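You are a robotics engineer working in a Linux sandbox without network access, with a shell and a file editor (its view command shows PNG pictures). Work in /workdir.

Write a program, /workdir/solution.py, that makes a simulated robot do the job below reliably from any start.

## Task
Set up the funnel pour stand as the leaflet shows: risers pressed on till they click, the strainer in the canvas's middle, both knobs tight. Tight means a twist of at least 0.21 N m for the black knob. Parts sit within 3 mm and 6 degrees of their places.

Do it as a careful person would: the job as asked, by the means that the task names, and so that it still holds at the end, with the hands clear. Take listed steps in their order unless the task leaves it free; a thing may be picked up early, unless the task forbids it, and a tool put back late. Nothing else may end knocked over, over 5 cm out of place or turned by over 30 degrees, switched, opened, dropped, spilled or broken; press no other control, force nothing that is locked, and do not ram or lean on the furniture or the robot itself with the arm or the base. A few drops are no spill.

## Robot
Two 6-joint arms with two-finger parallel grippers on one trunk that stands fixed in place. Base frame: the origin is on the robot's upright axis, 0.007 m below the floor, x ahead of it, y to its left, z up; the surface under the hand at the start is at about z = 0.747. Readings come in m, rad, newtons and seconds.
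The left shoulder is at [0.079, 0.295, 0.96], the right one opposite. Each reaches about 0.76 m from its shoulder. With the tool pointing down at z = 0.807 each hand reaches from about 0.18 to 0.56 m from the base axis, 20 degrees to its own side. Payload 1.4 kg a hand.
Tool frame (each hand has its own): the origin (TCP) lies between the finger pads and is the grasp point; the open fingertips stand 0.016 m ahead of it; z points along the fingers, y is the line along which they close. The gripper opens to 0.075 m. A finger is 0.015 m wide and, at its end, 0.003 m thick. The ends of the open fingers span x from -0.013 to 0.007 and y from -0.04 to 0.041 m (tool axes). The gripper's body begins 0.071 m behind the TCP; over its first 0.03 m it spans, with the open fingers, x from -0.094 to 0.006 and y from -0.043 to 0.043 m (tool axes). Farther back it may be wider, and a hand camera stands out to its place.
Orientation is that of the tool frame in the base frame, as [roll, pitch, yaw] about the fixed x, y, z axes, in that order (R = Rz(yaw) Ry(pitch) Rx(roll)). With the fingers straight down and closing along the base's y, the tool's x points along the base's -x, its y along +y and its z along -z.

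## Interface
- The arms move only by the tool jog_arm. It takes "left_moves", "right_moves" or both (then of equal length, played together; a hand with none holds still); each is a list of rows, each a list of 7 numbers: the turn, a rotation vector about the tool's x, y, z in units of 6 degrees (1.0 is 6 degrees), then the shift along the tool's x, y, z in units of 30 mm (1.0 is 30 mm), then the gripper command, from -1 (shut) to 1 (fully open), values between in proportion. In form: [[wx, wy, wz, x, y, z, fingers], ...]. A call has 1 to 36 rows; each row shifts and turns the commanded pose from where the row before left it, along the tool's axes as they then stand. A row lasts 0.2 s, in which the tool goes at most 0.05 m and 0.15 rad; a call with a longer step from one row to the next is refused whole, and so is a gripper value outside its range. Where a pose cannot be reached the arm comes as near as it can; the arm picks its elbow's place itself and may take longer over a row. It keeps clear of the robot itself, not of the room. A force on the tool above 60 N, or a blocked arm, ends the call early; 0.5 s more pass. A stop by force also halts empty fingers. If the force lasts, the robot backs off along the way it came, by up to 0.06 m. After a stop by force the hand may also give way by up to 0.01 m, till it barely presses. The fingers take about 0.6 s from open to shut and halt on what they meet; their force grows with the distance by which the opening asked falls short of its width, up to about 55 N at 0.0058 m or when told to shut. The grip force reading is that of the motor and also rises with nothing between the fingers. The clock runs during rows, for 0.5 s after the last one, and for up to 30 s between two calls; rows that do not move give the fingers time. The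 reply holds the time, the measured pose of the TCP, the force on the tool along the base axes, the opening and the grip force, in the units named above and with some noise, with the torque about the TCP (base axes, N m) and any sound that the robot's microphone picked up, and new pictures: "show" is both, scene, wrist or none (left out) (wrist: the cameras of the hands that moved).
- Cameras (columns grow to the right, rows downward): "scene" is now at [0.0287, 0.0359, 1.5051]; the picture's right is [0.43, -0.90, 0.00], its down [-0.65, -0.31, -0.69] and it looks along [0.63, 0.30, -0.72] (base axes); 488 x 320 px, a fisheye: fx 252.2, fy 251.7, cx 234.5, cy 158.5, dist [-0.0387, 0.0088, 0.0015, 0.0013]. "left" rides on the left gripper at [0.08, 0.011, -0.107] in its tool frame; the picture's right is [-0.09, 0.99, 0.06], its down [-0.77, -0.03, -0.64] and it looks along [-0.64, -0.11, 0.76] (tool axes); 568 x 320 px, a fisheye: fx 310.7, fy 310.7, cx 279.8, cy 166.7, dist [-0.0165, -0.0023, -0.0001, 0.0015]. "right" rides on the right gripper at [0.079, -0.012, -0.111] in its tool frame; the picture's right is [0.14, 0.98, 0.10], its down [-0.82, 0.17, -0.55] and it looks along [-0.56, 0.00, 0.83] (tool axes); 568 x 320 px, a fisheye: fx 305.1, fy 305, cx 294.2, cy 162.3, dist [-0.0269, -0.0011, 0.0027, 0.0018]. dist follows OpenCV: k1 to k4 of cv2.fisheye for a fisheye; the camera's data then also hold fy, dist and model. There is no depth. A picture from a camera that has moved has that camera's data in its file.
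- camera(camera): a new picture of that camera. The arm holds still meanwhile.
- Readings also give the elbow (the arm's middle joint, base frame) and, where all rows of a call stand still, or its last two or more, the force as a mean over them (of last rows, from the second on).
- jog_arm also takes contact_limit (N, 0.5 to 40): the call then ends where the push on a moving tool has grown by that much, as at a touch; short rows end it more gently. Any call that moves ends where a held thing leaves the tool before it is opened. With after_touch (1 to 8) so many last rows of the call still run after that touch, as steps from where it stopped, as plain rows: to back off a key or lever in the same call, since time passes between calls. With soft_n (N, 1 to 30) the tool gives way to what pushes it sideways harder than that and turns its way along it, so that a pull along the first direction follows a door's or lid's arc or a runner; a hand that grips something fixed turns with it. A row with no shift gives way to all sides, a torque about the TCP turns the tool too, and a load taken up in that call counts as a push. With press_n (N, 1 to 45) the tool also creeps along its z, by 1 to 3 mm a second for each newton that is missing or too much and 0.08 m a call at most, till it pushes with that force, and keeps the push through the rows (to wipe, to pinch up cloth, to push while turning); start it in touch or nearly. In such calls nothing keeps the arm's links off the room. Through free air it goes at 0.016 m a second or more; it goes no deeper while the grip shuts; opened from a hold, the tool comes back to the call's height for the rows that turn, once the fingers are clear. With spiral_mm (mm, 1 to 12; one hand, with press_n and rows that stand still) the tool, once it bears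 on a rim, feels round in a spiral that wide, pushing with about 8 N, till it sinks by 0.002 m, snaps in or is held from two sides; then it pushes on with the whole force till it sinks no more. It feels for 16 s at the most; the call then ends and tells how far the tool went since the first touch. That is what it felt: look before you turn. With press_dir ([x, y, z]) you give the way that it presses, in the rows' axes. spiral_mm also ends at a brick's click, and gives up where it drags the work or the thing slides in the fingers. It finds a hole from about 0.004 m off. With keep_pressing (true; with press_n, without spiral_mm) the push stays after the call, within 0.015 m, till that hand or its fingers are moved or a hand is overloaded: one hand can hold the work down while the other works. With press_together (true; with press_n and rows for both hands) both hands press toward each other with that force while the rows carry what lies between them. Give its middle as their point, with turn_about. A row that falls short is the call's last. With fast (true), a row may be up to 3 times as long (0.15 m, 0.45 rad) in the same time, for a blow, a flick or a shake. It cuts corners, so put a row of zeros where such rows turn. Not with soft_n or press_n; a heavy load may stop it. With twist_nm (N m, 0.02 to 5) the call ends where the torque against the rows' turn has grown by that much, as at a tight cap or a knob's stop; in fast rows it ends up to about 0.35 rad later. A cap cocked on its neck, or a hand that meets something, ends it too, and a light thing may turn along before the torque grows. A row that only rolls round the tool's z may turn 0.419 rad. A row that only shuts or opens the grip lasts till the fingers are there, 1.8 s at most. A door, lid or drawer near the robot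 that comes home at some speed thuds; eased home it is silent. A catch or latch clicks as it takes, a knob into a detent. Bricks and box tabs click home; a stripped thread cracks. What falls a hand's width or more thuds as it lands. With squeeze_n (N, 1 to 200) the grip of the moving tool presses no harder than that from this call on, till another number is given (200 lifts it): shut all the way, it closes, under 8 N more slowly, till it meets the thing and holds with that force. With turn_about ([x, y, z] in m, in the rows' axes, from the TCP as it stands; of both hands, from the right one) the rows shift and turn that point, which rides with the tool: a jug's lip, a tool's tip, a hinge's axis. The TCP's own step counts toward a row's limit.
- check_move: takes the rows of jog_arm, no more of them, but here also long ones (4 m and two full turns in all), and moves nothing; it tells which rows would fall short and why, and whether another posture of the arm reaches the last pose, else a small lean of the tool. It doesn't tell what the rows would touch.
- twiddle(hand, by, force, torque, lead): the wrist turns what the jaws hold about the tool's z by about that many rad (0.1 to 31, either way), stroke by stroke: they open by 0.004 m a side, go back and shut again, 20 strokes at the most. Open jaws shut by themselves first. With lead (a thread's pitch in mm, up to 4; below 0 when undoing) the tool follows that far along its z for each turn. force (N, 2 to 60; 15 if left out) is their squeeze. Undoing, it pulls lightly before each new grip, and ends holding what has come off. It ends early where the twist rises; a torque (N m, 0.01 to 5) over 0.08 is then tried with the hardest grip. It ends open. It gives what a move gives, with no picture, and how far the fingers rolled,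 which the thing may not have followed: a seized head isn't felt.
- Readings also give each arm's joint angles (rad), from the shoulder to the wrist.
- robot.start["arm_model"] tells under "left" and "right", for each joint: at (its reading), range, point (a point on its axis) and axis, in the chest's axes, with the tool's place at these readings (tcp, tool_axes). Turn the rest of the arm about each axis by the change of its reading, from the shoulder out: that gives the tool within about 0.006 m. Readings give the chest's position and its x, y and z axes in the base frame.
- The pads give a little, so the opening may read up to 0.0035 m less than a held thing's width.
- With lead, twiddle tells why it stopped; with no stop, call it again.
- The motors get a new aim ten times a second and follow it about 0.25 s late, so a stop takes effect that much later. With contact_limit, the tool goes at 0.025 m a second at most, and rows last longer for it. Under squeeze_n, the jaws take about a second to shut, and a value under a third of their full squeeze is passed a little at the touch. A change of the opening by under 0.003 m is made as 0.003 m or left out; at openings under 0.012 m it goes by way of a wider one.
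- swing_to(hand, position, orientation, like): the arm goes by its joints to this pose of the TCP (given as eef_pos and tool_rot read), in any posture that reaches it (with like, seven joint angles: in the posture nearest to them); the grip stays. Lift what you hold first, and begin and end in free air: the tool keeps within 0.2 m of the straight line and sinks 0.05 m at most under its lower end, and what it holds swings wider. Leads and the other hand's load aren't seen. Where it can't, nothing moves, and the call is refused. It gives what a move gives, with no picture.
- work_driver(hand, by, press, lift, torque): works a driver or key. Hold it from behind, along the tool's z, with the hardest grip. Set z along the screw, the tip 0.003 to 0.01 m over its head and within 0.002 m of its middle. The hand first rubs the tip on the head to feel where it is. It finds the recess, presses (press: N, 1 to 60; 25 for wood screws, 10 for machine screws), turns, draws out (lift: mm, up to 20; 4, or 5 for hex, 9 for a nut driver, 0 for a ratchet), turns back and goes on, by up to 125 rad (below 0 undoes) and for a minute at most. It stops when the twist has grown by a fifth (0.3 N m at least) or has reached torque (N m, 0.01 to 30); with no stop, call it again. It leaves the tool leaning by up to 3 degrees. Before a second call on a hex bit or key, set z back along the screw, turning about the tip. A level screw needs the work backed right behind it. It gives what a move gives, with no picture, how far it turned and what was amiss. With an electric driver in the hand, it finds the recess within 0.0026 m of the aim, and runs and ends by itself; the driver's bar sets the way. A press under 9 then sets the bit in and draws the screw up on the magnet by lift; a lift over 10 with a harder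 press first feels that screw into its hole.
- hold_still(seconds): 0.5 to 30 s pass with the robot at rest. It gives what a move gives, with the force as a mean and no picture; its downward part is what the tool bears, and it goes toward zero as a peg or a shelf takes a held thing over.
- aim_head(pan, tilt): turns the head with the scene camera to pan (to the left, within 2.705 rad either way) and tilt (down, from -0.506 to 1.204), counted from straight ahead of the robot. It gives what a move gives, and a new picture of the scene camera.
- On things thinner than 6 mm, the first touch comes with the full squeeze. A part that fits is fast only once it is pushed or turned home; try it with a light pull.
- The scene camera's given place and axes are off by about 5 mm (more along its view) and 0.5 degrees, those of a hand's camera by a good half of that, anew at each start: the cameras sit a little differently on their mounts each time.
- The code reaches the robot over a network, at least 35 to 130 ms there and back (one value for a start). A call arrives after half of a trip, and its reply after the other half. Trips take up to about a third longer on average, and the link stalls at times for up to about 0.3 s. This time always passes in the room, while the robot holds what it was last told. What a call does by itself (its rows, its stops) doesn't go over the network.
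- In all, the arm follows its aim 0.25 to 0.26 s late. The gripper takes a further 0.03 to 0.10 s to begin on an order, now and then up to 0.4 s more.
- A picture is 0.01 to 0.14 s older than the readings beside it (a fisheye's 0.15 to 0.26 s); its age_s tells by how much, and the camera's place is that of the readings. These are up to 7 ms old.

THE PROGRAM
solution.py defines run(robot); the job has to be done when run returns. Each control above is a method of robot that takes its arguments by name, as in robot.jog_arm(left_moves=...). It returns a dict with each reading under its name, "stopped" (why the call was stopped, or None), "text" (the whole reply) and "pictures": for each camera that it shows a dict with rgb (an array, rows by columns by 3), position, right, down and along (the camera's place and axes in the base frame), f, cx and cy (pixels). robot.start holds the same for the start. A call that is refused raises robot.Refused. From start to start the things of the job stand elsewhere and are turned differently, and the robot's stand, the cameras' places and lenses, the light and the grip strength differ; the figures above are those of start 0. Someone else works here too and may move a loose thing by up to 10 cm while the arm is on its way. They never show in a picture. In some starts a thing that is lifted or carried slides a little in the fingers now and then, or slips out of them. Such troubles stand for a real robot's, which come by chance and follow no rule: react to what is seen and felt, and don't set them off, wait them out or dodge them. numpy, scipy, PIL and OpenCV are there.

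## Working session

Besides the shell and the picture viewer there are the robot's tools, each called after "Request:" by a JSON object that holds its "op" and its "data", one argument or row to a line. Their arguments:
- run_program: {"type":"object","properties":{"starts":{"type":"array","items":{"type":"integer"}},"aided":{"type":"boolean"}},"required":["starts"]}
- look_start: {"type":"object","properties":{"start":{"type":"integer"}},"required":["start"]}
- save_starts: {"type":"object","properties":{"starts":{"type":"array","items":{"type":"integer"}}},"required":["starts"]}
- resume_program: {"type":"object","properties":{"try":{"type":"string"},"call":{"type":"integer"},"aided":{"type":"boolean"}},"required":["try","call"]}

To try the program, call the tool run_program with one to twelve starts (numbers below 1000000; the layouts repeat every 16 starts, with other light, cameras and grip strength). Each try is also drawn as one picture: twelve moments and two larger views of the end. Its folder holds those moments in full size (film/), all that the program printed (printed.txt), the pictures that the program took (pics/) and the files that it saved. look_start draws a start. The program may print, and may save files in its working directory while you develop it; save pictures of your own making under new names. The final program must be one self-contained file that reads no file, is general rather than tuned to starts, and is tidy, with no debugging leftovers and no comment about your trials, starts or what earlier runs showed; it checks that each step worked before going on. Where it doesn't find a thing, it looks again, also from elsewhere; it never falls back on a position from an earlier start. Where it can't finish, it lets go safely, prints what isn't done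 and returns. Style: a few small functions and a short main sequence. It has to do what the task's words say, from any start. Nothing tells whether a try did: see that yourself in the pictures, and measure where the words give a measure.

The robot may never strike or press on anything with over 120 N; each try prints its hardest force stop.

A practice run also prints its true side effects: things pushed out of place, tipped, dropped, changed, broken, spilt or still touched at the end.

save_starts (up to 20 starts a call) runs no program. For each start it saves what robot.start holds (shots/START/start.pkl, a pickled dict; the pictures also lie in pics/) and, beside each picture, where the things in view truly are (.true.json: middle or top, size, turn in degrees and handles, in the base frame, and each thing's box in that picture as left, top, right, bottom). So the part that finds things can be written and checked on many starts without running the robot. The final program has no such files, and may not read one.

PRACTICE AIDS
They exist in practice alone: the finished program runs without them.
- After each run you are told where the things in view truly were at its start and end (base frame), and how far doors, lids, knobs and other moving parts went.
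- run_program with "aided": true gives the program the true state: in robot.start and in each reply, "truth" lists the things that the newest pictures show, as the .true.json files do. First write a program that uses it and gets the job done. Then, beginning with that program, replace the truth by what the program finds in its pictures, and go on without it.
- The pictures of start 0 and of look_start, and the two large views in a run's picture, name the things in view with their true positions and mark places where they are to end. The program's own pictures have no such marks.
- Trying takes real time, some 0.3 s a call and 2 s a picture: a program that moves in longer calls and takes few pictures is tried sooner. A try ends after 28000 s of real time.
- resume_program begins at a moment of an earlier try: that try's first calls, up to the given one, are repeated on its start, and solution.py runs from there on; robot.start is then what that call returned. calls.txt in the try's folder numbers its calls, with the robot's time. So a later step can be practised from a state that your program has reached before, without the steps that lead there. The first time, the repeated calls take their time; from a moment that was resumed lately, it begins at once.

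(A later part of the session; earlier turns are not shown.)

```bash
cd /workdir && cat src/d_arm.py src/e_bench.py
```

```text
# ---------------------------------------------------------------- the arms

OPEN = 0.075
FRICTION = np.array([6.5, 6, 7, 9, 11, 11]) / 1000  # rad by which a joint's command leads before it moves
LOAD_FRICTION, DROOP = np.array([(0, 46, 32, 60, 60, 0), (0, 10, 27, 0, 0, 0)]) / 1000  # the same, per metre of gravity's lever
PLAY = np.array([3.5, 2.1, 0.6, 1.4, 2.5, 1.5]) / 1000  # rad by which a motor leads its link
STIFFNESS = np.array([80, 80, 80, 10, 10, 10])  # N m per rad of lead
FINENESS = np.array([10, 10, 10, 1, 1, 1])  # of the tool's readings, against those of the joints
NEAR = np.array([0.8 * MM, 0.8 * MM, 2.2 * MM, 0.025, 0.025, 0.012])  # how far off the tool counts as there
LONGEST_LEAD = 0.228  # by which the commanded pose may lie off the tool
RAISES = np.array([(0, -0.1, 0, 0.1, 0, 0), (0, 0, -0.12, 0.12, 0, 0)])  # the hand is lifted by the shoulder or by the elbow
OUTLOOKS = np.array([spin(Z, yaw * DEG) @ spin(X, lean * DEG) @ spin(Y, tilt * DEG) @ DOWN
                     for yaw in range(0, 360, 15) for tilt in range(-30, 46, 15) for lean in range(-60, 61, 20)])


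class Failure(Exception):
    """The job can't be finished."""


class Trouble(Failure):
    """A step didn't work; the part's job starts over from a fresh look."""


class Arm:
    """One arm. Joint angles q are as its motors read them; tool poses are where the tool truly is."""

    def __init__(self, robot, name, bench):
        self.robot, self.name, self.bench = robot, name, bench
        self.side = 1 if name == "right" else -1
        self.error, self.q, self.held, self.hold = np.zeros(9), np.zeros(6), None, None
        self.note(robot.start)
        self.aim, self.opening, self.view = self.motors, OPEN, View(robot.start["pictures"][name])
        self.parked = joint_angles(self.side, shift(0.16, -0.54 * self.side, 1.0) @ spin(Z, -1.1 * self.side) @ DOWN)
        self.mount = self.given_mount = inv(self.reading) @ self.view.pose

    def note(self, reply):
        self.reply, self.width = reply, reply[self.name + "_gripper_width"]
        self.bench.clicked |= "snap" in reply["text"]
        roll, pitch, yaw = reply[self.name + "_tool_rot"]
        self.reading = shift(reply[self.name + "_eef_pos"]) @ spin(Z, yaw) @ spin(Y, pitch) @ spin(X, roll)
        coarse = np.delete(reply[self.name + "_joint angles"], 2)
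        slope = self.levers(coarse, (0, 0, 0)) * FINENESS
        self.motors = coarse + np.linalg.solve(slope @ slope.T + np.eye(6), slope @ (gap(links(self.side, coarse)[2], self.reading) * FINENESS))
        self.q = self.q.clip(self.motors - PLAY, self.motors + PLAY)
        if self.held:
            self.held.pose = self.tool @ self.hold

    def frames(self, q):
        return [shift(self.error[6:]) @ link for link in links(self.side, q + self.error[:6])]

    def joints(self, tool):
        return joint_angles(self.side, shift(-self.error[6:]) @ tool) - self.error[:6]

    @property
    def tool(self):
        return self.frames(self.q)[2]

    @property
    def body(self):
        return hand_blockers(self.tool, self.width) + list(zip(LINKS, self.frames(self.q)))

    @property
    def other(self):
        return self.bench.arms[self.side > 0]

    @property
    def away(self):
        return abs(self.q - self.parked).max() < 0.2

    def levers(self, q, point=(-0.044, 0, -0.12)):
        """How a point in the tool's frame (by default the hand's middle) shifts and turns with each joint."""
        *moved, still = links(self.side, q + 1e-5 * np.eye(7, 6))[2] @ shift(point)
        return np.array([gap(still, pose) for pose in moved]) / 1e-5

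    def drag(self, q):
        """The leads that the joints need against friction and against gravity."""
        lever = self.levers(q)[:, 2]
        load = self.held.kind.weight * self.levers(q, apply(self.hold, self.held.kind.shape.centre))[:, 2] if self.held else 0
        return FRICTION + LOAD_FRICTION * abs(lever), DROOP * lever + load / STIFFNESS

    def room(self, q, opening, reach, obstacles, load=np.zeros((0, 4))):
        """The clearance, up to reach, and the radius of each of the arm's balls at joint angles q."""
        forearm, wrist, tool = self.frames(q)
        half = np.multiply.outer(opening, shift(Y / 2) - np.eye(4))
        groups = ((tool, HAND_BALLS), (tool + tool @ half, FINGER_BALLS), (tool - tool @ half, FINGER_BALLS * [1, -1, 1, 1]),
                  (wrist, WRIST_BALLS), (forearm, FOREARM_BALLS), (tool, load))
        centres = np.concatenate([apply(pose, balls[:, :3]) for pose, balls in groups], axis=1)
        radii = np.concatenate([balls[:, 3] for _, balls in groups])
        return np.minimum(distance(obstacles, centres, radii + reach), centres[..., 2] - self.bench.table) - radii, radii

    def effort(self, tools, opening, ignore=None):
        """A cost for each tool pose; infinite where it is out of reach or in something's way."""
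        q = self.joints(tools)
        cost = strain(q)
        fine = np.isfinite(cost)
        if fine.any():
            room, radii = self.room(q[fine], np.broadcast_to(opening, cost.shape)[fine], 0.02, self.bench.obstacles(ignore))
            tight = np.maximum(1 - room / np.minimum(2 * MM + 1.2 * radii, 0.02), 0)
            cost[fine] += np.where(tight.max(axis=1) < 0.96, 4 * tight.max(axis=1) ** 3 + 0.5 * (tight ** 2).sum(axis=1), np.inf)
        return cost

    def jog(self, aims, openings=None, **options):
        """Sends the commanded pose through these joint angles, one row each."""
        poses, openings = links(self.side, np.array([self.aim, *aims]))[2], openings or [self.opening] * len(aims)
        rows = [np.r_[rotvec(step) / (6 * DEG), step[:3, 3] / 0.03, 2 * opening / OPEN - 1].round(9).tolist()
                for step, opening in zip(inv(poses[:-1]) @ poses[1:], openings)]
        self.aim, self.opening = aims[-1], openings[-1]
        for first in range(0, len(rows), 36):
            self.note(self.robot.jog_arm(**{self.name + "_moves": rows[first:first + 36]}, show="none", **options))
            if self.reply["stopped"]:
                why, self.aim = self.reply["stopped"], self.motors
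                self.relax()
                raise Trouble(why)
        if "out of reach" in self.reply["text"]:
            self.relax()
        return self.reply

    def ramp(self, aim, opening, **options):
        """Brings the command to these joint angles, then sets the fingers."""
        aims = np.linspace(self.aim, aim, 2 + int(abs(aim - self.aim).max() / 0.03))[1:]
        self.jog([*aims, aim], [self.opening] * len(aims) + [opening], **options)

    def relax(self):
        """Puts the commanded pose where the tool is."""
        with suppress(self.robot.Refused):
            aim, turned = self.motors, Rotation.from_matrix(self.reading[:3, :3]).as_euler("xyz")
            self.note(self.robot.swing_to(hand=self.name, position=self.reading[:3, 3].tolist(), orientation=turned.tolist(),
                                          like=np.insert(self.q, 2, 0).tolist()))
            self.aim = aim

    def follow(self, path, pace=0.035, **options):
        """Moves through joint angles, at pace metres a row, with each joint's command leading by its friction and load."""
        aims, here = [self.aim], self.q
        friction, sag = self.drag(here)
        lead = (self.aim - here - sag).clip(-friction - 0.035, friction + 0.035) / friction
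        for goal in path:
            sense = np.sign(goal - here) * (abs(goal - here) > 0.0012)
            lead += sense * np.maximum(1 - sense * lead, 0) * np.where(sense * lead > 0.5, 0.4, 1)
            lead[2] *= 1 if sense[2] else 0.5
            for q in np.linspace(here, goal, 2 + int(abs(goal - here).max() / 0.05)):
                friction, sag = self.drag(q)
                aims.append(q + lead * friction + sag)
            here = goal
        aims, self.q = np.array(aims), [self.q, *path][-2]
        poses = links(self.side, aims)[2]
        steps = np.array([gap(a, b) for a, b in zip(poses, poses[1:])])
        along = np.r_[0, np.cumsum(np.maximum(norm(steps[:, :3], axis=1) / pace, norm(steps[:, 3:], axis=1) / min(0.13, 10 * pace)) + 1e-9)]
        marks = along[-1] - np.r_[np.arange(1.0, along[-1])[::-1], 0.4, 0.1, 0, 0]
        return self.jog(np.column_stack([np.interp(marks, along, joint) for joint in aims.T]), **options)

    def move(self, tool, pace=0.02, **options):
        """Moves the tool in a straight line."""
        step = gap(self.tool, tool)
        parts = np.linspace(0, 1, 2 + int(norm(step[:3]) / 0.03 + norm(step[3:]) / 0.2))[1:]
        return self.follow([self.joints(nudged(self.tool, step * part)) for part in parts], pace, **options)

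    def travel(self, goal):
        """Goes to joint angles by a low way that keeps well clear of everything."""
        load, obstacles = np.zeros((0, 4)), self.bench.obstacles(self.held) + self.other.body
        if self.held:
            points = self.held.kind.shape.points
            load = np.insert(apply(self.hold, points[::1 + len(points) // 60]), 3, 2 * MM, axis=1)
        least, best = np.inf, None
        for (up, down), rise in itertools.product(sorted(itertools.product((0, 1, 2, 3, 5, 7), repeat=2), key=sum), RAISES):
            if 0.02 * (up + down) < least:
                vias = [(q + k * rise).clip(JOINT_LOW + 0.04, JOINT_HIGH - 0.04) for q, k in ((self.q, up), (goal, down)) if k]
                path = [self.q, *vias, goal]
                q = np.vstack([np.linspace(a, b, 2 + int(abs(b - a).max() / 0.03))[1:] for a, b in zip(path, path[1:])])
                room = self.room(q, max(self.width, self.opening), 0.05, obstacles, load)[0].min(axis=1)
                cost = 0.02 * (up + down) + np.exp(-room[:-1] / 0.007).sum()
                if cost < least: ROOM[0] = (up, down, room.min(), room.argmin(), len(room))
                least, best = min((least, best), (cost, path[1:]), key=lambda way: way[0])
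        if least > 1.5: log("TIGHT", least, ROOM[0])
        self.bench.latest = self
        self.follow(best)
        self.relax()

    def trim(self, tool, near=NEAR):
        """A small move. The big joints go in jerks, so the wrist stands in for them where it can. Tells whether the tool was there already."""
        point = apply(self.hold, self.held.kind.foot) if self.held else 0.01 * Z
        miss, slope = gap(self.tool @ shift(point), tool @ shift(point)) / near, self.levers(self.q, point) / near
        if abs(miss).max() < 1:
            return True
        for used in (0, 0, 0), (0, 1, 0), (0, 1, 1), (1, 0, 0), (1, 1, 0):
            weighted = slope * np.r_[used, 1, 1, 1][:, None] * [3, 3, 1, 1, 1, 1]
            step = np.linalg.lstsq(weighted.T, miss * [3, 3, 1, 1, 1, 1], rcond=1e-4)[0]
            if abs(miss - step @ slope).max() < 0.9 and abs(step).max() < 0.08:
                self.follow([self.q + step], 0.02)
                break
        else:
            used = (1, 1, 1)
            self.move(tool)
        log("    trim", used, miss * near * 1000, gap(self.tool @ shift(point), tool @ shift(point))[:3] * 1000, (self.aim - self.q - self.drag(self.q)[1]) / self.drag(self.q)[0])
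        return False

    def settle(self, tool, near=NEAR):
        return any(self.trim(tool, near) for _ in range(9))

    def touch(self, tool, below, up=Z):
        """Lowers the tool toward a pose, and so far below it, till it bears on something. Returns its height over the pose."""
        heights = [np.inf] * 8
        for _ in range(40):
            heights.append(self.tool[2, 3] - tool[2, 3])
            friction, sag = self.drag(self.q)
            load = (self.aim - self.q - sag - 1.7 * friction)[1]
            slow, stuck = np.subtract([heights[-4], heights[-9]], heights[-1]) < 1.5 * MM
            if heights[-1] < -below or stuck or load > (-0.002 if slow else 0.01):
                break
            self.trim(shift((heights[-1] - 4 * MM) * up) @ tool, NEAR * [1, 1, 0.5, 2, 2, 2])
        return heights[-1]

    def push(self, base, force=0.0):
        """Pushes the held part down, from joint angles base. Far out, the arm only finds the force by leaning outward too."""
        for slant in np.arange(0, 0.5, 0.02):
            aim = base + self.levers(base, self.hold[:3, 3])[:, :3] @ (slant * self.outward(self.reading[:3, 3]) - Z) * force / STIFFNESS
            if norm(gap(self.reading, links(self.side, aim)[2])[:3]) < LONGEST_LEAD:
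                break
        if force: log("  slant", slant)
        self.ramp(aim, self.opening)

    def outward(self, point):
        return unit((point - [0.06, -0.3 * self.side, 0]) * [1, 1, 0])

    def grip(self, opening, squeeze=200):
        """Sets the fingers. The joints' leads are taken off, lest the arm creep on meanwhile."""
        self.ramp(self.motors + self.drag(self.q)[1], min(opening, OPEN), squeeze_n=squeeze)

    def look(self):
        """A picture from the hand's camera; it also tells how a held part sits in the fingers."""
        view = View(self.robot.camera(camera=self.name)["pictures"][self.name])
        if self.held and self.held.kind is not CANVAS:
            kind, view.pose, view.blockers = self.held.kind, self.mount, hand_blockers(np.eye(4), self.width)
            hold, score = track(view, kind.shape, self.hold, kind.play, 20)
            if score < 0.5:
                slid, other = track(view, kind.shape, self.hold, kind.play, 20, (0, 0, 0.007, 0, 2.5 * kind.play[4], 0))
                hold = slid if other > score + 0.1 else hold
            log("hold", score, gap(self.hold, hold) * 1000)
            self.hold, self.held.pose = hold, self.tool @ hold
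        view.pose, view.blockers = self.tool @ self.mount, hand_blockers(self.tool, self.width) + self.other.body
        return view

    def outlooks(self, point, far, slant=0.0, penalty=lambda sights: 0):
        """Joint angles from which the camera sees a point beyond the fingertips, with a cost for each, the best first."""
        sight = unit(0.03 * Z - self.mount[:3, 3])
        tools = np.concatenate([shift(point) @ OUTLOOKS @ shift(-self.mount[:3, 3] - k * far * sight) for k in (1, 1.3, 1.7)])
        q, sights = self.joints(tools), tools[:, :3, :3] @ sight
        cost = np.repeat([0, 0.8, 2], len(OUTLOOKS)) + 0.15 * abs(q - self.q).max(axis=1)
        cost += (2 + 16 * slant) * (np.arccos(-sights[:, 2]) - slant) ** 2 + penalty(sights)
        best = np.argsort(cost + strain(q))[:600]
        cost = cost[best] + self.effort(shift(-0.02 * Z) @ tools[best], OPEN) / 2 + strain(q[best]) / 2
        order = np.argsort(cost)[:np.isfinite(cost).sum()]
        return q[best][order], cost[order]


# ---------------------------------------------------------------- the bench

FOUND, SURE = 0.32, 0.45  # the lowest scores that count as a sighting, and as a sure one
FLOORS = {PAN: PAN_FLOOR * MM, CANVAS: 17 * MM}


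class Thing:
    def __init__(self, name, kind, colour):
        self.name, self.kind, self.colour = name, kind, colour
        self.pose = self.origin = None
        self.seen = self.placed = self.perched = self.badly_held = False

    @property
    def centre(self):
        return apply(self.pose, self.kind.shape.centre)


class Bench:
    """The table, what is on it and the two arms that work there."""

    def __init__(self, robot):
        self.robot, self.table, self.top, self.head_error = robot, 0.74, None, np.eye(4)
        self.things = [Thing(*entry) for entry in KIT]
        self.pan, = self.named("drip pan")
        self.setbacks, self.clicked, self.latest, self.doubts = 0, False, None, []
        self.arms = [Arm(robot, name, self) for name in ("right", "left")]

    @property
    def holder(self):
        return next((arm for arm in self.arms if arm.held), None)

    @property
    def placed(self):
        return [thing for thing in self.things if thing.placed]

    def stand(self, *shells):
        """The pan's fittings and all that is placed on them, as one shape."""
        return joined([(thing.kind.detail, inv(self.pan.pose) @ thing.pose) for thing in self.placed], shells)

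    def named(self, name):
        return [thing for thing in self.things if thing.name == name]

    def obstacles(self, *ignored):
        return [(TRUNK, UPRIGHT)] + [(t.kind.body, t.pose) for t in self.things if t not in ignored and t.pose is not None]

    def cover(self, *ignored):
        return self.obstacles(*ignored, *self.named("support"))

    def move(self, thing, pose):
        """Notes a thing's new pose; the pan and what is placed on it go together."""
        if thing.placed:
            step = pose @ inv(thing.pose)
            for other in self.things:
                other.pose = step @ other.pose if other.placed else other.pose
        thing.pose = pose

    def level(self, point):
        """The height of what lies under a point: the table, the pan's floor or the canvas on its risers."""
        floors = [t.pose[2, 3] + FLOORS[t.kind] for t in self.things if t.placed and t.kind in FLOORS
                  and (abs(apply(inv(t.pose), point)[:2]) < t.kind.shape.half[:2]).all()]
        return max(floors, default=self.table)

    def search(self, view, thing, middle, span):
        view.others = self.cover(thing)
        level = self.table if max(span) > 0.15 else self.level(middle)
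        score, pose = search(view, thing, np.r_[middle[:2], level], span)
        if pose is not None:
            pose = stud_first(view, thing, pose)
            pose[2, 3] += max(level - thing.kind.shape.bottom(pose), 0)
        return score, pose

    def use(self, arm):
        """Gets every other arm out of the way; the one that came last goes first."""
        for other in sorted(self.arms, key=lambda other: other is not self.latest):
            if other is not arm and not other.away:
                other.travel(other.parked)
        return arm

    def look_down(self, y):
        """The head's picture of the table around a line straight ahead, y to the left."""
        view = View(self.robot.aim_head(pan=1.8 * y, tilt=1.0)["pictures"]["scene"])
        view.pose, view.blockers = self.head_error @ view.pose, [(TRUNK, shift(-0.012 * X)), *self.arms[0].body, *self.arms[1].body]
        return view

    def look_at(self, point, far, choice=0):
        """A hand's picture of a point; each choice looks from another side."""
        options = [(cost + 2 * arm.away, arm, q)
                   for arm in self.arms for q, cost in zip(*arm.outlooks(point, far, (0.4, 0.55, 0.1)[choice]))]
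        if not options:
            raise Trouble("no hand can look there")
        for _ in range(choice + 1):
            _, arm, q = min(options, key=lambda option: option[0])
            options = [option for option in options if option[1] is not arm or norm(option[2] - q) > 1.0] or options
        arm.opening = arm.opening if arm.held else OPEN
        self.use(arm).travel(q)
        return arm.look()


def survey(bench, things):
    """Finds things with the head's camera."""
    bench.use(None)
    views = {y: bench.look_down(y) for y in (0.25, -0.25)}
    for thing in things:
        x, depth = (0.78, 0.15) if thing.kind is LEAFLET else (0.49, 0.32)
        found = [(*bench.search(view, thing, (x, y), (depth, 0.32)), view) for y, view in views.items()]
        score, pose, view = max(found, key=lambda entry: entry[0])
        if thing is bench.pan:
            stripe = np.linspace((-0.05, -0.093, 0.018), (0.05, -0.093, 0.018), 9)
            pose = max(pose, pose @ spin(Z, np.pi), key=lambda p: tint(view.sample(view.rgb, view.project(apply(p, stripe))))[:, 0].mean())
        bench.move(thing, pose)
        log("survey", thing.name, score, thing.centre, thing.pose[:3, 2])
    return views


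def survey_stand(bench):
    """Looks with the head whether the stand has been moved, and if so, where to."""
    bench.use(None)
    last, shape = shift(*bench.pan.pose[:2, 3], bench.table) @ heading(bench.pan.pose), bench.stand(PAN_RIM)
    view = bench.look_down(last[1, 3])
    view.others = bench.cover(*bench.placed)
    guesses = [pose for _, pose in sweep(view, shape, last @ spin(Z, np.arange(-45, 46, 3) * DEG), (0.12, 0.12), lambda points: 1 + 0 * points[..., 0])]
    pose, score = max((track(view, shape, guess, RESTING, 6) for guess in (last, *guesses)), key=lambda found: found[1])
    moved = score > FOUND and norm(gap(last, pose) * [1, 1, 0, 0, 0, 0.15]) > 0.012
    log("stand", score, track(view, shape, last, RESTING, 6)[1], gap(last, pose) * 1000, moved)
    bench.move(bench.pan, shift(*pose[:2, 3], bench.table) @ heading(pose) if moved else last)
    return moved


def review(bench, view, thing):
    """Brings the poses of a thing's loose neighbours up to date."""
    for other in bench.things:
        if other.pose is not None and not other.placed and other is not thing and other.kind is not TRESTLE:
            if other.kind.body.distance(apply(inv(other.pose), thing.centre[None]))[0] < 0.1 + thing.kind.shape.radius / 2:
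                if other.kind is LEAFLET:
                    view.others = bench.cover(other)
                    pose, score = track(view, LEAFLET.shape, other.pose, RESTING[:5] + [0.02], 20, (0.015, 0.015, 0, 0, 0, 0))
                elif view.shows(other.centre[None]).all():
                    score, pose = bench.search(view, other, other.centre, [0.06 if other.kind is FUNNEL else 0.025] * 2)
                else:
                    continue
                log("  review", other.name, score, pose is not None and (apply(pose, other.kind.shape.centre) - other.centre) * 1000)
                if score > FOUND + 0.05:
                    other.pose, other.seen = pose, True


def hunt(bench, thing):
    """Looks the table over with the hands' cameras, and takes what is most like the thing."""
    last = bench.pan.centre if thing.pose is None else thing.centre
    spots = [np.array([x, bench.pan.centre[1] + y, bench.table]) for x in (0.34, 0.62) for y in (-0.42, -0.22, 0, 0.28)]
    best = 0.0
    for spot in sorted(spots, key=lambda spot: norm(spot - last)):
        score, pose = bench.search(bench.look_at(spot, 0.32), thing, spot, (0.17, 0.17))
        log("hunt", thing.name, spot, score, pose is not None and pose[:3, 3])
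        if score > best:
            best, thing.pose = max((best, thing.pose), (score - 0.05 * (norm(pose[:3, 3] - last) > 0.15), pose), key=lambda found: found[0])
        if best > SURE:
            break


def locate(bench, thing, rounds=3, sure=SURE):
    """Finds a loose thing from close by; where it is gone, looks for it all over. Tells whether it is found."""
    for attempt in range(rounds):
        if attempt or thing.pose is None:
            hunt(bench, thing)
        for choice in range(3):
            before = thing.centre
            view = bench.look_at(before, 0.2 + 0.6 * thing.kind.shape.radius, choice)
            review(bench, view, thing)
            score, pose = bench.search(view, thing, before, (0.025, 0.025))
            if score < SURE:
                score, pose = max((score, pose), bench.search(view, thing, before, (0.12, 0.12)), key=lambda found: found[0])
            log("locate", thing.name, score, pose is not None and ((apply(pose, thing.kind.shape.centre) - before) * 1000, pose[:3, 2]))
            if score > FOUND:
                thing.pose = pose
                if norm(thing.centre - before) < 0.035 and (score > sure - 0.03 * choice or attempt):
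                    return True
            elif choice:
                break
    thing.pose = None
    return False


def sight_pan(bench, view):
    guess, slack = bench.pan.pose, [0.02] * 3 + [0.1] * 3
    rough = max((fit([view], PAN.shape, move @ guess, slack, widths=(8, 5, 2.5, 1.3))
                 for move in slide(view, PAN.shape, guess, 44, 3)), key=lambda found: found[1])
    return fit([view], PAN_DETAIL, rough[0], slack, widths=(3, 2, 1.3))


def calibrate(bench):
    """Finds each arm's joint errors, its camera's seat and the pan's pose from pictures of the pan."""
    first, sightings = bench.pan.pose, []
    spread = np.r_[0.008, 0.008, 0.008, 0.01, np.tile([0.015, 0.015, 0.012, 0.05, 0.03, 0.06, 0.007, 0.007, 0.007], 2)]

    def misfit(x):
        values = x * spread
        bench.pan.pose = nudged(first, np.r_[values[:3], 0, 0, values[3]])
        bench.arms[0].error, bench.arms[1].error = values[4:13], values[13:]
        return np.concatenate([x] + [weight @ gap(arm.frames(q)[2] @ arm.mount @ seen, bench.pan.pose) for arm, q, seen, weight in sightings])

    x = np.zeros(len(spread))
    for arm in bench.arms:
        choices, cost = bench.use(arm).outlooks(bench.pan.centre, 0.29)
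        apart, views = np.full(len(choices), 2.0), []
        while len(views) < 8 and sum(s[0] is arm for s in sightings) < 5:
            goal = choices[np.argmax(apart - 0.3 * cost)]
            apart = np.minimum(apart, norm(choices - goal, axis=1))
            arm.travel(goal)
            view = arm.look()
            pose, score, info = sight_pan(bench, view)
            if score > 0.45:
                noise = 4 * inv(info + np.eye(6)) + np.diag([0.8 * MM] * 3 + [0.3 * DEG] * 3) ** 2
                sightings.append((arm, arm.q, inv(view.pose) @ pose, np.linalg.cholesky(inv(noise)).T))
            log("sight", arm.name, score, gap(pose, bench.pan.pose) * 1000)
            view.pose, view.blockers = arm.given_mount, []
            views.append(view)
            seat = fit(views, finger_outline(OPEN), np.eye(4), [0.003] * 3 + [0.004] * 3, widths=(12, 8, 5, 2.5, 1.3))[0]
            arm.mount = inv(seat) @ arm.given_mount
            x = least_squares(misfit, x).x
            misfit(x)
            bench.table = bench.pan.pose[2, 3]
        if sum(s[0] is arm for s in sightings) < 3:
            return False
    log("calibrated", x, misfit(x)[len(x):].std(), bench.pan.pose[:3, 3])
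    return True


def take_stock(bench):
    """Finds everything, and ties arms and cameras to the pan, which has to lie still meanwhile."""
    for _ in range(4):
        for thing in bench.things:
            thing.pose = None
        survey(bench, bench.things)
        seen = bench.pan.pose
        if calibrate(bench):
            known = bench.pan.pose
            survey(bench, [bench.pan])
            if norm(gap(seen, bench.pan.pose)[:2]) < 0.012:
                break
    else:
        raise Trouble("the hands' cameras don't find the drip pan")
    bench.head_error = shift(gap(seen, known)[:3])
    for thing in bench.things:
        thing.pose = bench.head_error @ thing.pose
        thing.pose[2, 3] = bench.table + min(thing.kind.rests, key=lambda rest: abs(rest[2, 2] - thing.pose[2, 2]))[2, 3]
    bench.pan.pose, bench.pan.seen, bench.pan.placed = known, True, True
    for thing in bench.things:
        if not thing.seen and thing.kind.grips is not None:
            locate(bench, thing, 2)
    for name, kind in ("canvas", REST), ("bridge", TRESTLE):
        part, = bench.named(name)
        if part.pose is None:
            raise Trouble("the %s isn't to be found" % name)
        bench.things.append(Thing("support", kind, WOOD))
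        bench.things[-1].pose = part.pose @ inv(part.kind.rests[0])
    sides = ConvexHull([t.centre[:2] for t in bench.things if t.pose is not None]).equations
    spots = np.mgrid[0.2:0.7:0.02, -0.6:0.6:0.02, 1:2].reshape(3, -1).T
    spots = spots[(spots @ sides.T).max(axis=1) < 0] * [1, 1, bench.table]
    bench.top = spots[BRIDGE.shape.distance(apply(inv(part.pose), spots)) > 0.045, :2]
```

```bash
cd /workdir && cat src/f_plan.py src/g_hands.py
```

```text
# ---------------------------------------------------------------- choosing how to hold and pass a part

BACK, LIFT = 0.04, 0.04
PASS_COST = 6.0
PINCHES = np.concatenate([spin(Z, yaw * DEG) @ grips([(0, 0, 4)], np.arange(-60, 61, 2.5), depth, (0, -15, 15))
                          for yaw in range(0, 360, 10) for depth in (11, 14)])
RAKES = np.array([spin(Z, yaw * DEG) @ spin(Y, tilt * DEG) @ DOWN @ spin(Z, roll * DEG) @ shift(-0.016 * Z)
                  for yaw in range(-16, 17, 4) for tilt in range(-70, -20, 2) for roll in range(-90, 91, 10)])
SIGHT_LINE = np.linspace((0.06, 0, -0.11), (0.016, 0, -0.022), 5)  # from the camera to a part, as the hand comes near


def handholds(arm, thing, pose, turns, grips, upright=2.0, sways=()):
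    """For each grip on a thing at a pose: the lowest cost over the thing's turns, and that tool pose."""
    tools = pose @ turns[:, None] @ grips
    cost = upright * (1 + tools[..., 2, 2]) + 8 * tools[..., 2, 1] ** 2 + 40 * (1 - turns[:, None, 2, 2])
    cost[(tools[..., 2, 2] > 0.01) | (tools[..., 2, :] @ [-0.04, 0, -0.08, 1] < arm.bench.table + 0.03)] = np.inf
    opening = np.broadcast_to(np.minimum(thing.kind.width(grips) + thing.kind.spare, OPEN), cost.shape)
    swayed = [pose @ (turns @ sway)[:, None] @ grips for sway in sways]
    for moved in tools, tools @ shift(-BACK * Z), shift(LIFT * Z) @ tools, *swayed:
        fine = np.isfinite(cost)
        cost[fine] += arm.effort(moved[fine], opening[fine], thing) * (1 if moved is tools else 0.4)
    fine = np.isfinite(cost)
    cost[fine] += 6 * (distance(arm.bench.cover(thing), apply(tools[fine], SIGHT_LINE), 0.01).min(axis=1) < 5 * MM)
    return cost.min(axis=0), tools[cost.argmin(axis=0), np.arange(len(grips))]


def blindness(kind, grips):
    """A cost for grips with which the hand's camera doesn't look down on the upright part's foot."""
    x, _, z = (apply(inv(grips), kind.foot[None])[:, 0] - [0.08, 0, -0.11]).T
    aside = np.maximum(abs(np.arctan2(-x, z) - 35 * DEG) - 15 * DEG, 0)
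    flat = np.maximum(np.arccos(grips[:, 2, :3] @ [0.57, 0, -0.82]) - 42 * DEG, 0)
    return np.where(aside < 12 * DEG, 50 * aside ** 2 + 25 * flat ** 3, np.inf)


def awkwardness(bench, thing):
    if thing.pose is None:
        return np.inf
    return min(handholds(arm, thing, thing.pose, thing.kind.spins, thing.kind.grips)[0].min() for arm in bench.arms)


def pinches(bench, thing):
    """The handiest of all fingertip grips on a thing, for when no proper grip reaches it."""
    places = apply(thing.pose, np.outer([0.012, 0.065, 0.115], Z)) if thing.kind is POST else [thing.centre]
    tips = np.concatenate([inv(thing.pose) @ shift(place) @ PINCHES for place in places])
    tips = tips[thing.kind.width(tips) < thing.kind.width(tips).min() + 0.012]
    cost = np.minimum(*(handholds(arm, thing, thing.pose, UPRIGHT[None], tips)[0] for arm in bench.arms))
    return tips[np.argsort(cost)[:min(5, (cost < 35).sum())]]


def free_spots(bench, thing):
    """Resting poses for a thing on clear parts of the table, well apart."""
    shape, spots = thing.kind.shape, np.insert(bench.top, 2, bench.table + 0.01, axis=1)
    worth = distance(bench.obstacles(thing), spots, shape.radius + 0.05) - 0.1 * abs(spots[:, 0] - 0.4) - 0.03 * abs(spots[:, 1])
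    ways = [spin(Z, yaw * DEG) @ rest for rest in thing.kind.steady for yaw in range(0, 30 if rest is UPRIGHT else 360, 30)]
    poses = []
    for _ in range(12):
        spot = spots[worth.argmax()] - 0.01 * Z
        worth[norm(spots - spot, axis=1) < 0.07] = -np.inf
        poses += [shift(spot) @ way for way in ways]
    poses = np.reshape(poses, (-1, 4, 4))
    return poses[distance(bench.obstacles(thing), apply(poses, shape.points[::5]), 0.02).min(axis=1) > 0.016]


def plan(bench, thing, goal):
    """The first leg of the easiest way to the goal: arm, grip, the tool's pose for it, the thing's next pose and whether that is the goal."""
    def both(poses, turns, **options):
        found = [handholds(arm, thing, pose, turns, grips, **options) for pose in poses for arm in bench.arms]
        return [np.reshape(x, (len(poses), 2, *x[0].shape)) for x in zip(*found)]

    kind, holder = thing.kind, bench.holder
    extra = [inv(holder.hold)] if holder else pinches(bench, thing) if thing.badly_held else []
    grips = np.array([*kind.grips, *extra])
    (take,), (grasps,) = both(thing.pose[None], kind.spins)
    take += bench.setbacks * np.random.default_rng(bench.setbacks).random(take.shape)  # a retry takes another grip
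    if holder:
        take[:], take[bench.arms.index(holder), -1] = np.inf, 0
    put, tools = both(goal[None], kind.spins, upright=60.0 if kind is RISER else 2.0, sways=kind.sways)
    put += blindness(kind, grips)
    if thing.badly_held:
        put[..., len(kind.grips):] = np.inf
    spots = free_spots(bench, thing)
    if (take + put).min() > take.min() + put.min() + PASS_COST and len(spots):
        retake, (drop, drop_tools) = both(spots, kind.spins)[0], both(spots, kind.drops)
        retake[..., len(kind.grips):] = np.inf
        tools = np.concatenate([tools, drop_tools])
        for _ in range(3):
            onward = (retake + put.min(axis=0)).min(axis=(1, 2), keepdims=True)
            put = np.concatenate([put[:1], drop + onward + PASS_COST])
    spot, arm, grip = np.unravel_index((take + put).argmin(), put.shape)
    log("plan", thing.name, "take", take.min(axis=1), "put", put[0].min(axis=1), "total", (take + put).min(), "spot", spot, "arm", arm, "grip", grip,
        take[arm, grip], grasps[arm, grip][:3, 2], tools[spot, arm, grip][:3, 2], tools[spot, arm, grip][:3, 3])
    if not np.isfinite((take + put).min()):
        raise Trouble("no hand can bring the %s to its place" % thing.name)
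    return bench.arms[arm], grips[grip], grasps[arm, grip], tools[spot, arm, grip] @ inv(grips[grip]), spot == 0


# ---------------------------------------------------------------- taking, carrying and letting go

TOO_LOW = 8 * MM  # a part that sinks so far below its seat has missed it
STANDING = [0.01, 0.01, 0.004, 0.008, 0.008, 0.03]  # how far the stand may differ from where it was last seen


def refit(arm, thing, reach):
    view = arm.look()
    view.others = arm.bench.cover(thing)
    pose, score = track(view, thing.kind.shape, thing.pose, RESTING, reach)
    log("refit", thing.name, score, gap(thing.pose, pose) * 1000)
    if score < FOUND:
        raise Trouble("the %s isn't where it was seen" % thing.name)
    thing.pose = stud_first(view, thing, pose)
    if thing.pose is not pose:
        raise Trouble("the post lies the other way round")
    return view


def feel_table(arm, thing, approach, view):
    """Touches the table beside a thing, and moves the thing's pose along the line of sight onto that level."""
    shape = thing.kind.shape
    arm.touch(thing.pose @ approach, 0.02)
    rise = finger_outline(arm.opening).bottom(arm.tool) - shape.bottom(thing.pose)
    log("table", rise * 1000, (finger_outline(arm.opening).bottom(arm.tool) - arm.bench.table) * 1000)
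    sight = view.pose[:3, 3] - thing.centre
    thing.pose = fit([view], shape, shift(rise * sight / sight[2]) @ thing.pose, np.multiply(RESTING, [1, 1, 0.1, 0.5, 0.5, 1]))[0]


def pick(arm, thing, grip, grasp):
    """Closes in on a thing by sight, grips it and lifts it."""
    kind, bottom = thing.kind, thing.kind.shape.bottom(thing.pose)
    thing.pose, thing.perched = nearest(thing.pose @ kind.turns, grasp @ inv(grip)), False
    approach, arm.opening = inv(thing.pose) @ grasp, min(kind.width(grip) + kind.spare, OPEN)
    arm.bench.use(arm).travel(arm.joints(grasp @ shift(-BACK * Z)))
    for reach, steps in (40, (0.034, 0.028)), (12, (0.018, 0.01)):
        view = refit(arm, thing, reach)
        for back in steps:
            arm.move(thing.pose @ approach @ shift(-back * Z))
    if finger_outline(arm.opening).bottom(grasp) - 7 * MM < bottom < arm.bench.table + 0.01 and grasp[2, 0] > -0.65:
        feel_table(arm, thing, approach, view)
    arm.settle(thing.pose @ approach)
    miss = gap(UPRIGHT, inv(arm.tool) @ thing.pose @ approach)
    log("at grasp", miss * 1000)
    arm.grip(0, kind.squeeze)
    log("gripped", kind.width(grip), arm.width)
    if not -0.007 < arm.width - kind.width(grip) < kind.spare - 0.009:
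        raise Trouble("the fingers missed the %s" % thing.name)
    arm.held, arm.hold = thing, nudged(UPRIGHT, miss * [1, 0, 1, 0, 1, 0]) @ inv(grip)
    thing.origin = arm.tool @ arm.hold
    arm.move(shift(LIFT * Z) @ thing.pose @ approach)


def rake(bench, thing):
    """Draws a thing that no grip reaches nearer, with the shut fingertips laid over its far edge."""
    def drawn(tools):
        tips = tools @ shift(0.016 * Z)
        tips[..., :3, :3] = turn(0.15 * np.cross(Z, out))[:3, :3] @ tips[..., :3, :3]
        return shift(-0.045 * out) @ tips @ shift(-0.016 * Z)

    arm, half = bench.arms[int(thing.centre[1] > 0)], thing.kind.shape.half
    out = arm.outward(thing.centre)
    reaches = np.concatenate([frame(out, np.cross(Z, out), Z, k * half[0] * out + 0.8 * half[2] * Z) @ RAKES for k in (1.5, 1.1, 0.5)])
    tools = shift(thing.centre) @ reaches
    cost = np.repeat([0, 5, 15], len(RAKES)) + 5 * tools[:, 2, 2] + sum(arm.effort(T, 0, thing) for T in (tools, shift(0.03 * Z) @ tools, drawn(tools)))
    best = reaches[cost.argmin()]
    log("rake", cost.min(), cost.argmin() // len(RAKES), best[:3, 2], best[:3, 0], arm.joints(shift(thing.centre) @ best))
    if not np.isfinite(cost.min()):
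        raise Trouble("no hand reaches the %s" % thing.name)
    arm.opening = 0.03
    bench.use(arm).travel(arm.joints(shift(thing.centre + 0.03 * Z) @ best))
    refit(arm, thing, 40)
    arm.grip(0, 10)
    arm.settle(shift(thing.centre + 0.012 * Z) @ best, 2 * NEAR)
    arm.touch(shift(thing.centre) @ best, half[2])
    arm.move(drawn(arm.tool), 0.006)
    arm.move(shift(LIFT * Z) @ arm.tool)
    thing.pose = shift(-0.035 * out) @ thing.pose
    log("raked", rel(thing))


def let_go(arm):
    """Takes the load off the arm, opens a little and draws back."""
    arm.push(arm.q)
    thing, arm.held = arm.held, None
    thing.pose = arm.tool @ arm.hold
    arm.grip(arm.width + 0.014)
    arm.move(arm.tool @ shift(-BACK * Z))


def set_down(arm, pose):
    arm.bench.use(arm).travel(arm.joints(shift(LIFT * Z) @ pose @ inv(arm.hold)))
    arm.look()
    arm.move(shift(0.012 * Z) @ pose @ inv(arm.hold))
    arm.touch(pose @ inv(arm.hold), 0.02)
    let_go(arm)


def find_stand(bench, view, wide):
    """The pan's pose in a hand's picture, going by all that is placed on it, and a score."""
    last, view.others = bench.pan.pose, bench.cover(*bench.placed)
    level = shift(*last[:2, 3], bench.table if wide else last[2, 3]) @ heading(last)
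    pose, score = track(view, bench.stand(), level, STANDING, 12, (0.014 * wide, 0.014 * wide, 0, 0, 0, 0))
    log("anchor", score, gap(level, pose) * 1000)
    return pose, score


def watch(arm):
    """Brings the other hand's camera to where it sees the held part across the holding hand's line of sight."""
    def penalty(sights):
        alongside, swivel_hidden = (sights @ own) ** 4, np.maximum(0.55 - abs(sights @ arm.tool[:3, 1]), 0) ** 2
        return 8 * alongside * (thing.kind is not CANVAS) + 25 * swivel_hidden * (thing.kind is POST)

    thing, helper, view = arm.held, arm.other, arm.other.view
    shape, foot = thing.kind.shape, apply(thing.pose, thing.kind.foot)
    own = unit(foot - apply(arm.tool, arm.mount[:3, 3]))
    q, cost = helper.outlooks(thing.centre - 0.02 * Z, 0.24 + 0.5 * shape.radius, 0.7, penalty)
    apart = helper.room(q, OPEN, 0.07, arm.body)[0].min(axis=1) > 0.06
    q, cost, points = q[apart][:80], cost[apart][:80], apply(thing.pose, shape.points[::1 + len(shape.points) // 40])
    if not len(q):
        raise Trouble("the other hand can't see the %s" % thing.name)
    for i, tool in enumerate(helper.frames(q)[2]):
        view.pose, view.blockers, view.others = tool @ helper.mount, hand_blockers(tool, OPEN) + arm.body, arm.bench.cover(thing)
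        cost[i] += 8 * np.average(~view.shows(points), weights=1 / (0.03 + norm(points - foot, axis=1)))
    log("watch", len(q), cost.argmin(), cost.min(), cost[0], unit(foot - apply(helper.frames(q[cost.argmin()])[2], helper.mount[:3, 3])) @ arm.tool[:3, 1])
    helper.opening = OPEN
    helper.travel(q[cost.argmin()])


def swivelled(hold, angle):
    return shift(0.01 * Z) @ spin(Y, angle) @ shift(-0.01 * Z) @ hold


def find_held(arm, view, swivel):
    """The pose and score of the held part in the other hand's picture; it may have swivelled in the fingers by so many degrees."""
    view.others = arm.bench.cover(arm.held)
    slack = (np.kron(np.eye(2), arm.tool[:3, :3]) * [0.005, 0.005, 0.005, 0.012, 0.03, 0.012]).T
    guesses = [arm.tool @ swivelled(arm.hold, degrees * DEG) for degrees in range(-swivel, swivel + 1, 3)]
    return max((track(view, arm.held.kind.shape, guess, slack, 14) for guess in guesses), key=lambda found: found[1])


def sight(arm, wide=False):
    """Finds how the held part stands to the stand. One camera leaves the depth open, so both hands' lines of sight are crossed.

    Tells whether the other hand saw the part."""
    def cross_in(view, pan, part, doubt):
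        place, eye = apply(inv(pan), np.array([apply(part, kind.foot), view.pose[:3, 3]]))
        places.append(place)
        weights.append(inv(np.eye(3) + 50 * np.outer(unit(place - eye), unit(place - eye)) + pan[:3, :3].T @ doubt @ pan[:3, :3]))
        foot = np.linalg.solve(sum(weights), sum(w @ p for w, p in zip(weights, places)))
        bench.move(bench.pan, shift(apply(arm.tool @ arm.hold, kind.foot)) @ bearing @ shift(-foot))
        log("   cross", place * 1000, unit(place - eye), (foot - place) @ weights[-1] @ (foot - place) * 1e6, rel(arm.held))

    bench, kind, axes, places, weights = arm.bench, arm.held.kind, arm.tool[:3, :3], [], []
    view = arm.other.look()
    pan, found = find_stand(bench, view, wide)
    part, score = find_held(arm, view, kind.swivel)
    if score < FOUND < found:
        part, score = find_held(arm, view, 5 * kind.swivel)
    log("side", score, gap(arm.hold, inv(arm.tool) @ part) * 1000)
    if min(found, score) > FOUND:
        arm.hold = swivelled(arm.hold, rotvec(heading(pan) @ inv(pan) @ part @ inv(arm.held.pose)) @ axes[:, 1])
        bearing = heading(arm.tool @ arm.hold @ inv(part) @ pan)
        cross_in(view, pan, part, 0 * axes)
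    view, crossed = arm.look(), bool(places)
    pan, found = find_stand(bench, view, wide and not crossed)
    if found > FOUND:
        bearing = bearing if crossed else heading(pan)
        cross_in(view, pan, arm.held.pose, (kind is CANVAS) * axes * [30, 0, 30] @ axes.T)
    if not places:
        raise Trouble("the stand isn't where it was seen")
    return crossed


def over(arm, seat, height=0.0):
    """The tool's pose that has the held part at a height over a seat on the stand."""
    return arm.bench.pan.pose @ shift(height * Z) @ seat @ inv(arm.hold)


def off_seat(arm, seat):
    foot = shift(arm.held.kind.foot)
    return gap(seat @ foot, inv(arm.bench.pan.pose) @ arm.tool @ arm.hold @ foot)


def line_up(arm, seat, height):
    """Brings the held part to a height over its seat, steering by sight."""
    arm.travel(arm.joints(over(arm, seat, height + 0.015)))
    watch(arm)
    for attempt in range(5):
        sight(arm, attempt == 0)
        miss = off_seat(arm, seat)
        log("line", miss * 1000)
        if attempt and norm(miss[:2]) < 0.002 + attempt * MM and miss[2] < height + 0.008:
            return
        arm.settle(over(arm, seat, height), NEAR * [1.5, 1.5, 2, 0.7, 0.7, 1])
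    raise Trouble("the %s doesn't get over its place" % arm.held.name)


def tap(arm, seat, offset=(0, 0, 0)):
    """Lowers the held part toward its seat. Returns the height at which it bears."""
    arm.touch(shift(offset) @ over(arm, seat), TOO_LOW)
    log("felt", np.multiply(offset, 1000), off_seat(arm, seat) * 1000, rel(arm.held))
    return off_seat(arm, seat)[2]


def is_seated(bench, thing, seat):
    """Looks whether a part that was let go sits in its place; if it sits close by, notes where."""
    seat = nearest(seat @ thing.kind.turns, inv(bench.pan.pose) @ thing.pose)
    shape, thing.pose, thing.placed = thing.kind.shape, bench.pan.pose @ seat, False
    for choice in range(3):
        view = bench.look_at(thing.centre, 0.18 + 0.7 * shape.radius, choice)
        pan, found = find_stand(bench, view, True)
        if found < FOUND:
            continue
        bench.move(bench.pan, pan)
        view.others, place = bench.cover(thing), pan @ seat
        exact = fit([view], shape, place, [0.4 * MM] * 3 + [0.003] * 3, widths=(2, 1.3))[1]
        pose, score = track(view, shape, place, [0.01, 0.01, 0.002, 0.02, 0.02, 0.1], 20)
        worst = norm(apply(pose, shape.corners) - apply(place, shape.corners), axis=1).max()
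        log("check", thing.name, exact, score, worst * 1000, gap(place, pose) * 1000, rel(thing))
        if score > FOUND and (norm(gap(place, pose)[:2]) > 1.8 * MM if thing.kind is STRAINER else worst > 6 * MM and score > exact + 0.1):
            thing.pose, thing.perched = pose, True
            return False
        if score > FOUND:
            return True
    return False
```

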